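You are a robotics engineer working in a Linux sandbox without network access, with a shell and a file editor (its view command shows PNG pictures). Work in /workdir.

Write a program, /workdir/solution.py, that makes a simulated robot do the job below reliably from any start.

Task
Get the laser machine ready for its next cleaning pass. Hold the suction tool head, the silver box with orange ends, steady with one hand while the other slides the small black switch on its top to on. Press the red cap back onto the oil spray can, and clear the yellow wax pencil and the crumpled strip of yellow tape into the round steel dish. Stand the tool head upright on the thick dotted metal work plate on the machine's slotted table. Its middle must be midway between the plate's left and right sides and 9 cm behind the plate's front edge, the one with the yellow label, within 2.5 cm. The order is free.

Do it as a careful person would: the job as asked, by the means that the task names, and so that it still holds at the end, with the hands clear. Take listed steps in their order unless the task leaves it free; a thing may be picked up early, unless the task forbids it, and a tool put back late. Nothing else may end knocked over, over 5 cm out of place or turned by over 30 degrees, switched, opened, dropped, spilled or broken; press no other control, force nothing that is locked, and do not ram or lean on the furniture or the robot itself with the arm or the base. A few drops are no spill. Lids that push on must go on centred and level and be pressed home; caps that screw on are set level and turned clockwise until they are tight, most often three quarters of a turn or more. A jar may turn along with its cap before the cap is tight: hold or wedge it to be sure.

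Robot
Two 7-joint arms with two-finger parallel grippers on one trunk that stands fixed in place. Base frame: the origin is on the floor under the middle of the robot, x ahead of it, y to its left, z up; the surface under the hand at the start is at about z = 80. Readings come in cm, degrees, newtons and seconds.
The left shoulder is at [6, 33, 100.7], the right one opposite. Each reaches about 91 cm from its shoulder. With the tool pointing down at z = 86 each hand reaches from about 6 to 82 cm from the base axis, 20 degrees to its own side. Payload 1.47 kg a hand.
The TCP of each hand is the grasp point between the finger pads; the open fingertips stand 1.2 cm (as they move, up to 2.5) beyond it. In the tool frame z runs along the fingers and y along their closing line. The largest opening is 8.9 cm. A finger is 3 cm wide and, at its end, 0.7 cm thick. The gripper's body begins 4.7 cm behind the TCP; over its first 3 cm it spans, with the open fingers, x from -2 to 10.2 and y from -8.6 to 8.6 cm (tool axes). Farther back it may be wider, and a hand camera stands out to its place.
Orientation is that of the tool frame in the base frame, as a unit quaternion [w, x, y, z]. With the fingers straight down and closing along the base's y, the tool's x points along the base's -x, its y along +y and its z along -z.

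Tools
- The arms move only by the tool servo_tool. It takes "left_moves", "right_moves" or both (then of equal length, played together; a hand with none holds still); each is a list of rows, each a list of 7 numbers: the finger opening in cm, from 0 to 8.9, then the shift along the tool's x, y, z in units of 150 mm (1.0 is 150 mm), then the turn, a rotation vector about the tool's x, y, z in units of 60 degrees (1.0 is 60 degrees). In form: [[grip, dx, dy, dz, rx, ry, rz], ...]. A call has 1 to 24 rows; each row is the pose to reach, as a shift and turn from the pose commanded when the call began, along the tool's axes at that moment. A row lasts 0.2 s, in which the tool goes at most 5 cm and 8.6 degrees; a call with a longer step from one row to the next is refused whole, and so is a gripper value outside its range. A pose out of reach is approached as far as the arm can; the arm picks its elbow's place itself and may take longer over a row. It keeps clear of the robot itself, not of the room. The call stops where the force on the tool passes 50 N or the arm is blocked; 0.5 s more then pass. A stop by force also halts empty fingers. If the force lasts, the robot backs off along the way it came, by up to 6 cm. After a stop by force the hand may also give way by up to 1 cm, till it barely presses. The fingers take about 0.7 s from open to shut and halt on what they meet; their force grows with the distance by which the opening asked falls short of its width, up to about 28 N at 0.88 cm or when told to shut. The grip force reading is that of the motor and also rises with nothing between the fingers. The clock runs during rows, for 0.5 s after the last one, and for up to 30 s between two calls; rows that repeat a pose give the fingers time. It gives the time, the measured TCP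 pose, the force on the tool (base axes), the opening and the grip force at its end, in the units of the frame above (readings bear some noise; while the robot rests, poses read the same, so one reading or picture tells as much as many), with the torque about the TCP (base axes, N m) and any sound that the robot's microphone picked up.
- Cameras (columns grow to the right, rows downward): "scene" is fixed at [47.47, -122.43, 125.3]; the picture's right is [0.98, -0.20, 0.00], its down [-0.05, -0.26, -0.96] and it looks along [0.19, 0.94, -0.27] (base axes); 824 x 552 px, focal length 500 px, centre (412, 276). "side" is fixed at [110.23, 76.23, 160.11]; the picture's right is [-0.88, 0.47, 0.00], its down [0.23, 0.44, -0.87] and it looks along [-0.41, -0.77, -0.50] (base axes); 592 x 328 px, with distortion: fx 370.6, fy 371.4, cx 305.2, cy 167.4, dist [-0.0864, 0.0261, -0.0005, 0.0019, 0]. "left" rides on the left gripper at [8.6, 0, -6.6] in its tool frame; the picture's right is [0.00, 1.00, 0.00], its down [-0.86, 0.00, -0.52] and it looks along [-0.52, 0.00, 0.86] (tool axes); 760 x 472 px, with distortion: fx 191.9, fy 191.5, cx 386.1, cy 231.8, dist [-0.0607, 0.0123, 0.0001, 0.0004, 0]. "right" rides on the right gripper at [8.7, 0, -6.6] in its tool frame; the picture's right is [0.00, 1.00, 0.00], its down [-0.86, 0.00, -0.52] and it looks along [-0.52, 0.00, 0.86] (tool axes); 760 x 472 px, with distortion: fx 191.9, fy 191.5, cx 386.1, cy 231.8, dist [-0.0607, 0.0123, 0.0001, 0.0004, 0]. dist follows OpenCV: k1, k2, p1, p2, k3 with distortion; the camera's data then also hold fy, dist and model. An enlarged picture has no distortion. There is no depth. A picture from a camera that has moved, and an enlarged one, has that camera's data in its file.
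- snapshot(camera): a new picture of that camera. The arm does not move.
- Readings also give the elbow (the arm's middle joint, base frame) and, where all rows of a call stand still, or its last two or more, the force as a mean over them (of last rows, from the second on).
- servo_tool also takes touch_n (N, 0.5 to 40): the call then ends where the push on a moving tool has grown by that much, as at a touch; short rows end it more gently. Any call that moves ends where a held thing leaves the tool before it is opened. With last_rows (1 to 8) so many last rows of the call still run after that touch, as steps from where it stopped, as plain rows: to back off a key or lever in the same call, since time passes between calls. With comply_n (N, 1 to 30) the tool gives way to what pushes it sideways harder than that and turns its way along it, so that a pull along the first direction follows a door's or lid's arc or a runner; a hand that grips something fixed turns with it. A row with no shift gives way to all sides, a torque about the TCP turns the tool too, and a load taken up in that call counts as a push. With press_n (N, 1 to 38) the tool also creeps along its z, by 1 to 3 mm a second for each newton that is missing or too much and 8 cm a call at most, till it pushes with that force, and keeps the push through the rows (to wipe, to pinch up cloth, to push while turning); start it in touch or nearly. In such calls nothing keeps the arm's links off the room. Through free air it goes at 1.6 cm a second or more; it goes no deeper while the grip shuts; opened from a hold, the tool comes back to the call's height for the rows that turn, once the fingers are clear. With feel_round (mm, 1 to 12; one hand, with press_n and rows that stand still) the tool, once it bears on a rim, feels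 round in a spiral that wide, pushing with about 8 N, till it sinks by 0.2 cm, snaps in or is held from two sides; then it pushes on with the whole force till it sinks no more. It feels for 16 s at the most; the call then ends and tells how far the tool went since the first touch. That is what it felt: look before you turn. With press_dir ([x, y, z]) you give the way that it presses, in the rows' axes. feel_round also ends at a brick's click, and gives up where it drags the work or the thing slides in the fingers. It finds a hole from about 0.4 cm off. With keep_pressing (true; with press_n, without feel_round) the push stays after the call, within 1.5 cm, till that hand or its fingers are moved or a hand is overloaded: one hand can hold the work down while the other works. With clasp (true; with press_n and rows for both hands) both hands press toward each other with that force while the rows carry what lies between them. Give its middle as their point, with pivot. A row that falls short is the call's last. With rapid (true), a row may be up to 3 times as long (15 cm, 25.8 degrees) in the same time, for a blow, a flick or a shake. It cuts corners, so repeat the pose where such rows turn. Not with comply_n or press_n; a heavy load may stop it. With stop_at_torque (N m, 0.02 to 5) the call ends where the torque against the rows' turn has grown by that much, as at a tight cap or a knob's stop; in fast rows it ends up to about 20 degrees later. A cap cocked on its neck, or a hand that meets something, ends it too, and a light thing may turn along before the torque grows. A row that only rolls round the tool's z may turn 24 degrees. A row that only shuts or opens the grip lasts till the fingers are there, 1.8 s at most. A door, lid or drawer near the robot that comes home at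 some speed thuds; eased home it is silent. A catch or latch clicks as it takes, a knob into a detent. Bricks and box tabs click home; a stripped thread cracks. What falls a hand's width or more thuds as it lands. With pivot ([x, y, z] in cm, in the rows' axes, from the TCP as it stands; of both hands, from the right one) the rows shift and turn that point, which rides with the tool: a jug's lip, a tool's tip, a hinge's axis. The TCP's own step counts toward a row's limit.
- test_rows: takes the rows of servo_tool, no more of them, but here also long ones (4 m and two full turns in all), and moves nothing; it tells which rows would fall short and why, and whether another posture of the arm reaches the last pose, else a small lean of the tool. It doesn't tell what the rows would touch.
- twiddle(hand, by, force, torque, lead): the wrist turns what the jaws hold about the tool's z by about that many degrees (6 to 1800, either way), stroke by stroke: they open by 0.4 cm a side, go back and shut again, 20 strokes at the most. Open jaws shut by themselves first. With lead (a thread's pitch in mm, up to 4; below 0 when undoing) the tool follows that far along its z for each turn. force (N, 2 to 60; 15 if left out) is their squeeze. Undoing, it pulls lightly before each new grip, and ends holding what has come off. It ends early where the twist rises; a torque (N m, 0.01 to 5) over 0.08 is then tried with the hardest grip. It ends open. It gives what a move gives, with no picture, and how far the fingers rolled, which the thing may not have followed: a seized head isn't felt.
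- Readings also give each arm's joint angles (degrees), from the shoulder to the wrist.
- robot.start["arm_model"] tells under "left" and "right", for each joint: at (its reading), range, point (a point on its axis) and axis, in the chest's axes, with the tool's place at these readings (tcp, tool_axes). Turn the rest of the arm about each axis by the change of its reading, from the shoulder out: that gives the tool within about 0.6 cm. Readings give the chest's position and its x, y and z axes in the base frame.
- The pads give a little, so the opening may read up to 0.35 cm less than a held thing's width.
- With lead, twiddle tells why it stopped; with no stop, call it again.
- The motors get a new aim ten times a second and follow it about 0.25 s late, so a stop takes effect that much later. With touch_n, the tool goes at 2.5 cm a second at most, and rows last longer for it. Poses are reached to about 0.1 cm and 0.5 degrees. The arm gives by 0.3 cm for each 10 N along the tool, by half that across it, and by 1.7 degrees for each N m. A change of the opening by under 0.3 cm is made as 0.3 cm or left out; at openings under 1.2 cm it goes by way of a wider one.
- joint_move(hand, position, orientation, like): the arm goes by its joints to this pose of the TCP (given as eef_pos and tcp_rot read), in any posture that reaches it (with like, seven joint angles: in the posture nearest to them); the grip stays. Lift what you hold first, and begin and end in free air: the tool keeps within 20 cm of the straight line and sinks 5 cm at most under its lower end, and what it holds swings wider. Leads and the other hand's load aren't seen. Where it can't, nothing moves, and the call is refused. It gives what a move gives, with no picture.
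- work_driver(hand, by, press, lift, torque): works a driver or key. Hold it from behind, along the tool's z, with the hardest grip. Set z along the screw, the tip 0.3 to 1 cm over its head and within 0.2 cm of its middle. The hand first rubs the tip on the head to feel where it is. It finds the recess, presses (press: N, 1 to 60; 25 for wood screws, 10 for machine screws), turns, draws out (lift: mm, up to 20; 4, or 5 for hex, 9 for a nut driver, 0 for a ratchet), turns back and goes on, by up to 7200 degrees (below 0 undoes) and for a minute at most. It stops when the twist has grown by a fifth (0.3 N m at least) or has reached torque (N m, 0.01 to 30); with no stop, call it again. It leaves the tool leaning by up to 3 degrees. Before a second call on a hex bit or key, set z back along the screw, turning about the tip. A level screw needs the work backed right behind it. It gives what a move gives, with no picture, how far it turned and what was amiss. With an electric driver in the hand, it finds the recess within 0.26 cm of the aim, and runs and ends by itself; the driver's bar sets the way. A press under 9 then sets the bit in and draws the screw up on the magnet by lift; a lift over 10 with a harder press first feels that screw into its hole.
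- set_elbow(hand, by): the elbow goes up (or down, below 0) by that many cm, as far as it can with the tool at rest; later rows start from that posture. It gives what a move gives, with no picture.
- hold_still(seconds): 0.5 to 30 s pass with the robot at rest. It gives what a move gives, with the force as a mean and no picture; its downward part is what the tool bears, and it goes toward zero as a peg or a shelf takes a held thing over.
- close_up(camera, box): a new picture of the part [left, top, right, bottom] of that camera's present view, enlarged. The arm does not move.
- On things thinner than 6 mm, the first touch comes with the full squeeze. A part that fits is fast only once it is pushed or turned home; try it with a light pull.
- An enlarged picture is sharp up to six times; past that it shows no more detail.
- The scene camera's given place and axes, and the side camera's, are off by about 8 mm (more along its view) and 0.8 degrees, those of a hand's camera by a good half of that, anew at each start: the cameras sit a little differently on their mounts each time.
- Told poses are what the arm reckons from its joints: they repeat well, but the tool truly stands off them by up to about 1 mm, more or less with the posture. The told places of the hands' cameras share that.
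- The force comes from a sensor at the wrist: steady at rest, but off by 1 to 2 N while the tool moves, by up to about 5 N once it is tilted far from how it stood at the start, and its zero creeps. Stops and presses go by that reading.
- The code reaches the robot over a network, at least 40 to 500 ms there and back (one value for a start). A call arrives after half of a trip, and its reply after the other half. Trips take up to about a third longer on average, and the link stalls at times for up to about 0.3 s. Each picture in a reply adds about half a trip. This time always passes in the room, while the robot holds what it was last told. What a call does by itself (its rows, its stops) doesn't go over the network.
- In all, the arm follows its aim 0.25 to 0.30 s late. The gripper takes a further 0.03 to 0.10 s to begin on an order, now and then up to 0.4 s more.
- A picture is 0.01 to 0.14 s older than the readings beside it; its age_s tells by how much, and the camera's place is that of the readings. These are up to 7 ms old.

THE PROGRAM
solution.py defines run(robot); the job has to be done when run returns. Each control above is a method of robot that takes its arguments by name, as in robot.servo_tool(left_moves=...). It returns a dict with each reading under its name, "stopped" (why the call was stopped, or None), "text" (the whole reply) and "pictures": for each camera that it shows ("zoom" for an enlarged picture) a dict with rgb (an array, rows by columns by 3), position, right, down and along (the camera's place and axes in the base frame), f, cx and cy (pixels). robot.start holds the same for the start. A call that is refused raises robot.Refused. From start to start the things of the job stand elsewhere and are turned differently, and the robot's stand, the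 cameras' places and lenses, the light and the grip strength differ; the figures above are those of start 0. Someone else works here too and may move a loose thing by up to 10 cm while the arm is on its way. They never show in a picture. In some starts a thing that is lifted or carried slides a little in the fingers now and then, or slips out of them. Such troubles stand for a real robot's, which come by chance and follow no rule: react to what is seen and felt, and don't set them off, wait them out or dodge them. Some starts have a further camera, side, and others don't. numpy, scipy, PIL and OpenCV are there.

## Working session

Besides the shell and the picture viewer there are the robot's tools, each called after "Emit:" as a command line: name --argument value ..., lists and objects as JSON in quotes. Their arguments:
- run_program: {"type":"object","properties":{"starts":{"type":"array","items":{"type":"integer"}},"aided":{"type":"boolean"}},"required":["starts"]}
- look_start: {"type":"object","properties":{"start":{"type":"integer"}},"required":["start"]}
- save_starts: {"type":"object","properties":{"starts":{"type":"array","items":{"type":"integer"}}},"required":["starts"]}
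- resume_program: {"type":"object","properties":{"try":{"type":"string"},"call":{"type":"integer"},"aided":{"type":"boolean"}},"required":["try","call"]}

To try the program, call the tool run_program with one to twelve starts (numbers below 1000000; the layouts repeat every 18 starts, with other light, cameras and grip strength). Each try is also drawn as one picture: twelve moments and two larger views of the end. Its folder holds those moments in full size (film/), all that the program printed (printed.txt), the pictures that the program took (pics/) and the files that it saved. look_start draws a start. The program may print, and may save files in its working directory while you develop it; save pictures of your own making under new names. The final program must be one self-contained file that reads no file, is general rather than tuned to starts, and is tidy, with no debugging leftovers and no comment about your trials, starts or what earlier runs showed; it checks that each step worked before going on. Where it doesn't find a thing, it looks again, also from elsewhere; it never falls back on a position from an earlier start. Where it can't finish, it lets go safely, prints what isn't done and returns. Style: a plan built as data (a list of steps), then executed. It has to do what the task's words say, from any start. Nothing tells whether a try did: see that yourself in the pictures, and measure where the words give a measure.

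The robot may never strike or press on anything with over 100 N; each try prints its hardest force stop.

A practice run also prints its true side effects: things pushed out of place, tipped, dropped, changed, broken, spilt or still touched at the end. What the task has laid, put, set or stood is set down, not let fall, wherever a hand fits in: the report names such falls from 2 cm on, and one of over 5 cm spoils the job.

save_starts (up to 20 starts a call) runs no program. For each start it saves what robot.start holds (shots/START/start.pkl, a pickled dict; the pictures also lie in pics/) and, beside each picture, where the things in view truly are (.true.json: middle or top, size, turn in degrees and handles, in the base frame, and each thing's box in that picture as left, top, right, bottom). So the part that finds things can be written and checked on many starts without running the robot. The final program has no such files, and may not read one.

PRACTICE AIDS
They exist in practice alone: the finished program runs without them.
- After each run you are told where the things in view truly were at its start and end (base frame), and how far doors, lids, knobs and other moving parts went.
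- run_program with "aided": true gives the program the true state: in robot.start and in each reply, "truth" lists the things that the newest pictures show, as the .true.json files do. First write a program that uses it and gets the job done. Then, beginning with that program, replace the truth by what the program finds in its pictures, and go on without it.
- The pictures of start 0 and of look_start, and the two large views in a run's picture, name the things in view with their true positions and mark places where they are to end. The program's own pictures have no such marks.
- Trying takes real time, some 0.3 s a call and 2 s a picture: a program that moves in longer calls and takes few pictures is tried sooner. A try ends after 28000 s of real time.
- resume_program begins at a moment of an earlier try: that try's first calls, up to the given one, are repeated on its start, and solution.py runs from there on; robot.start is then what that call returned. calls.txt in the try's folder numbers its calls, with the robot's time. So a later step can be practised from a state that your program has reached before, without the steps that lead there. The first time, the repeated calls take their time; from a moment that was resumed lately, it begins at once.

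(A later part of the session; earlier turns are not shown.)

View /workdir/tmp/f3.png

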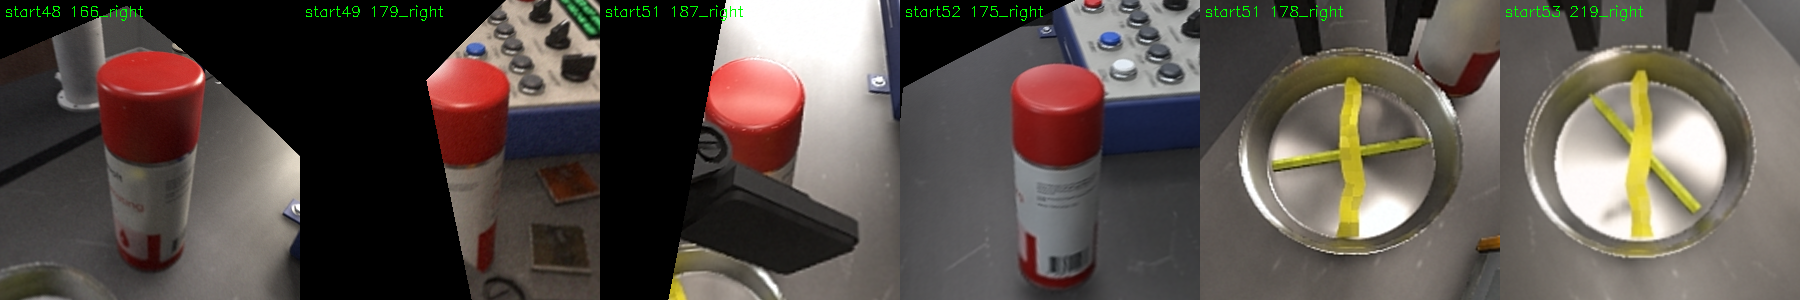

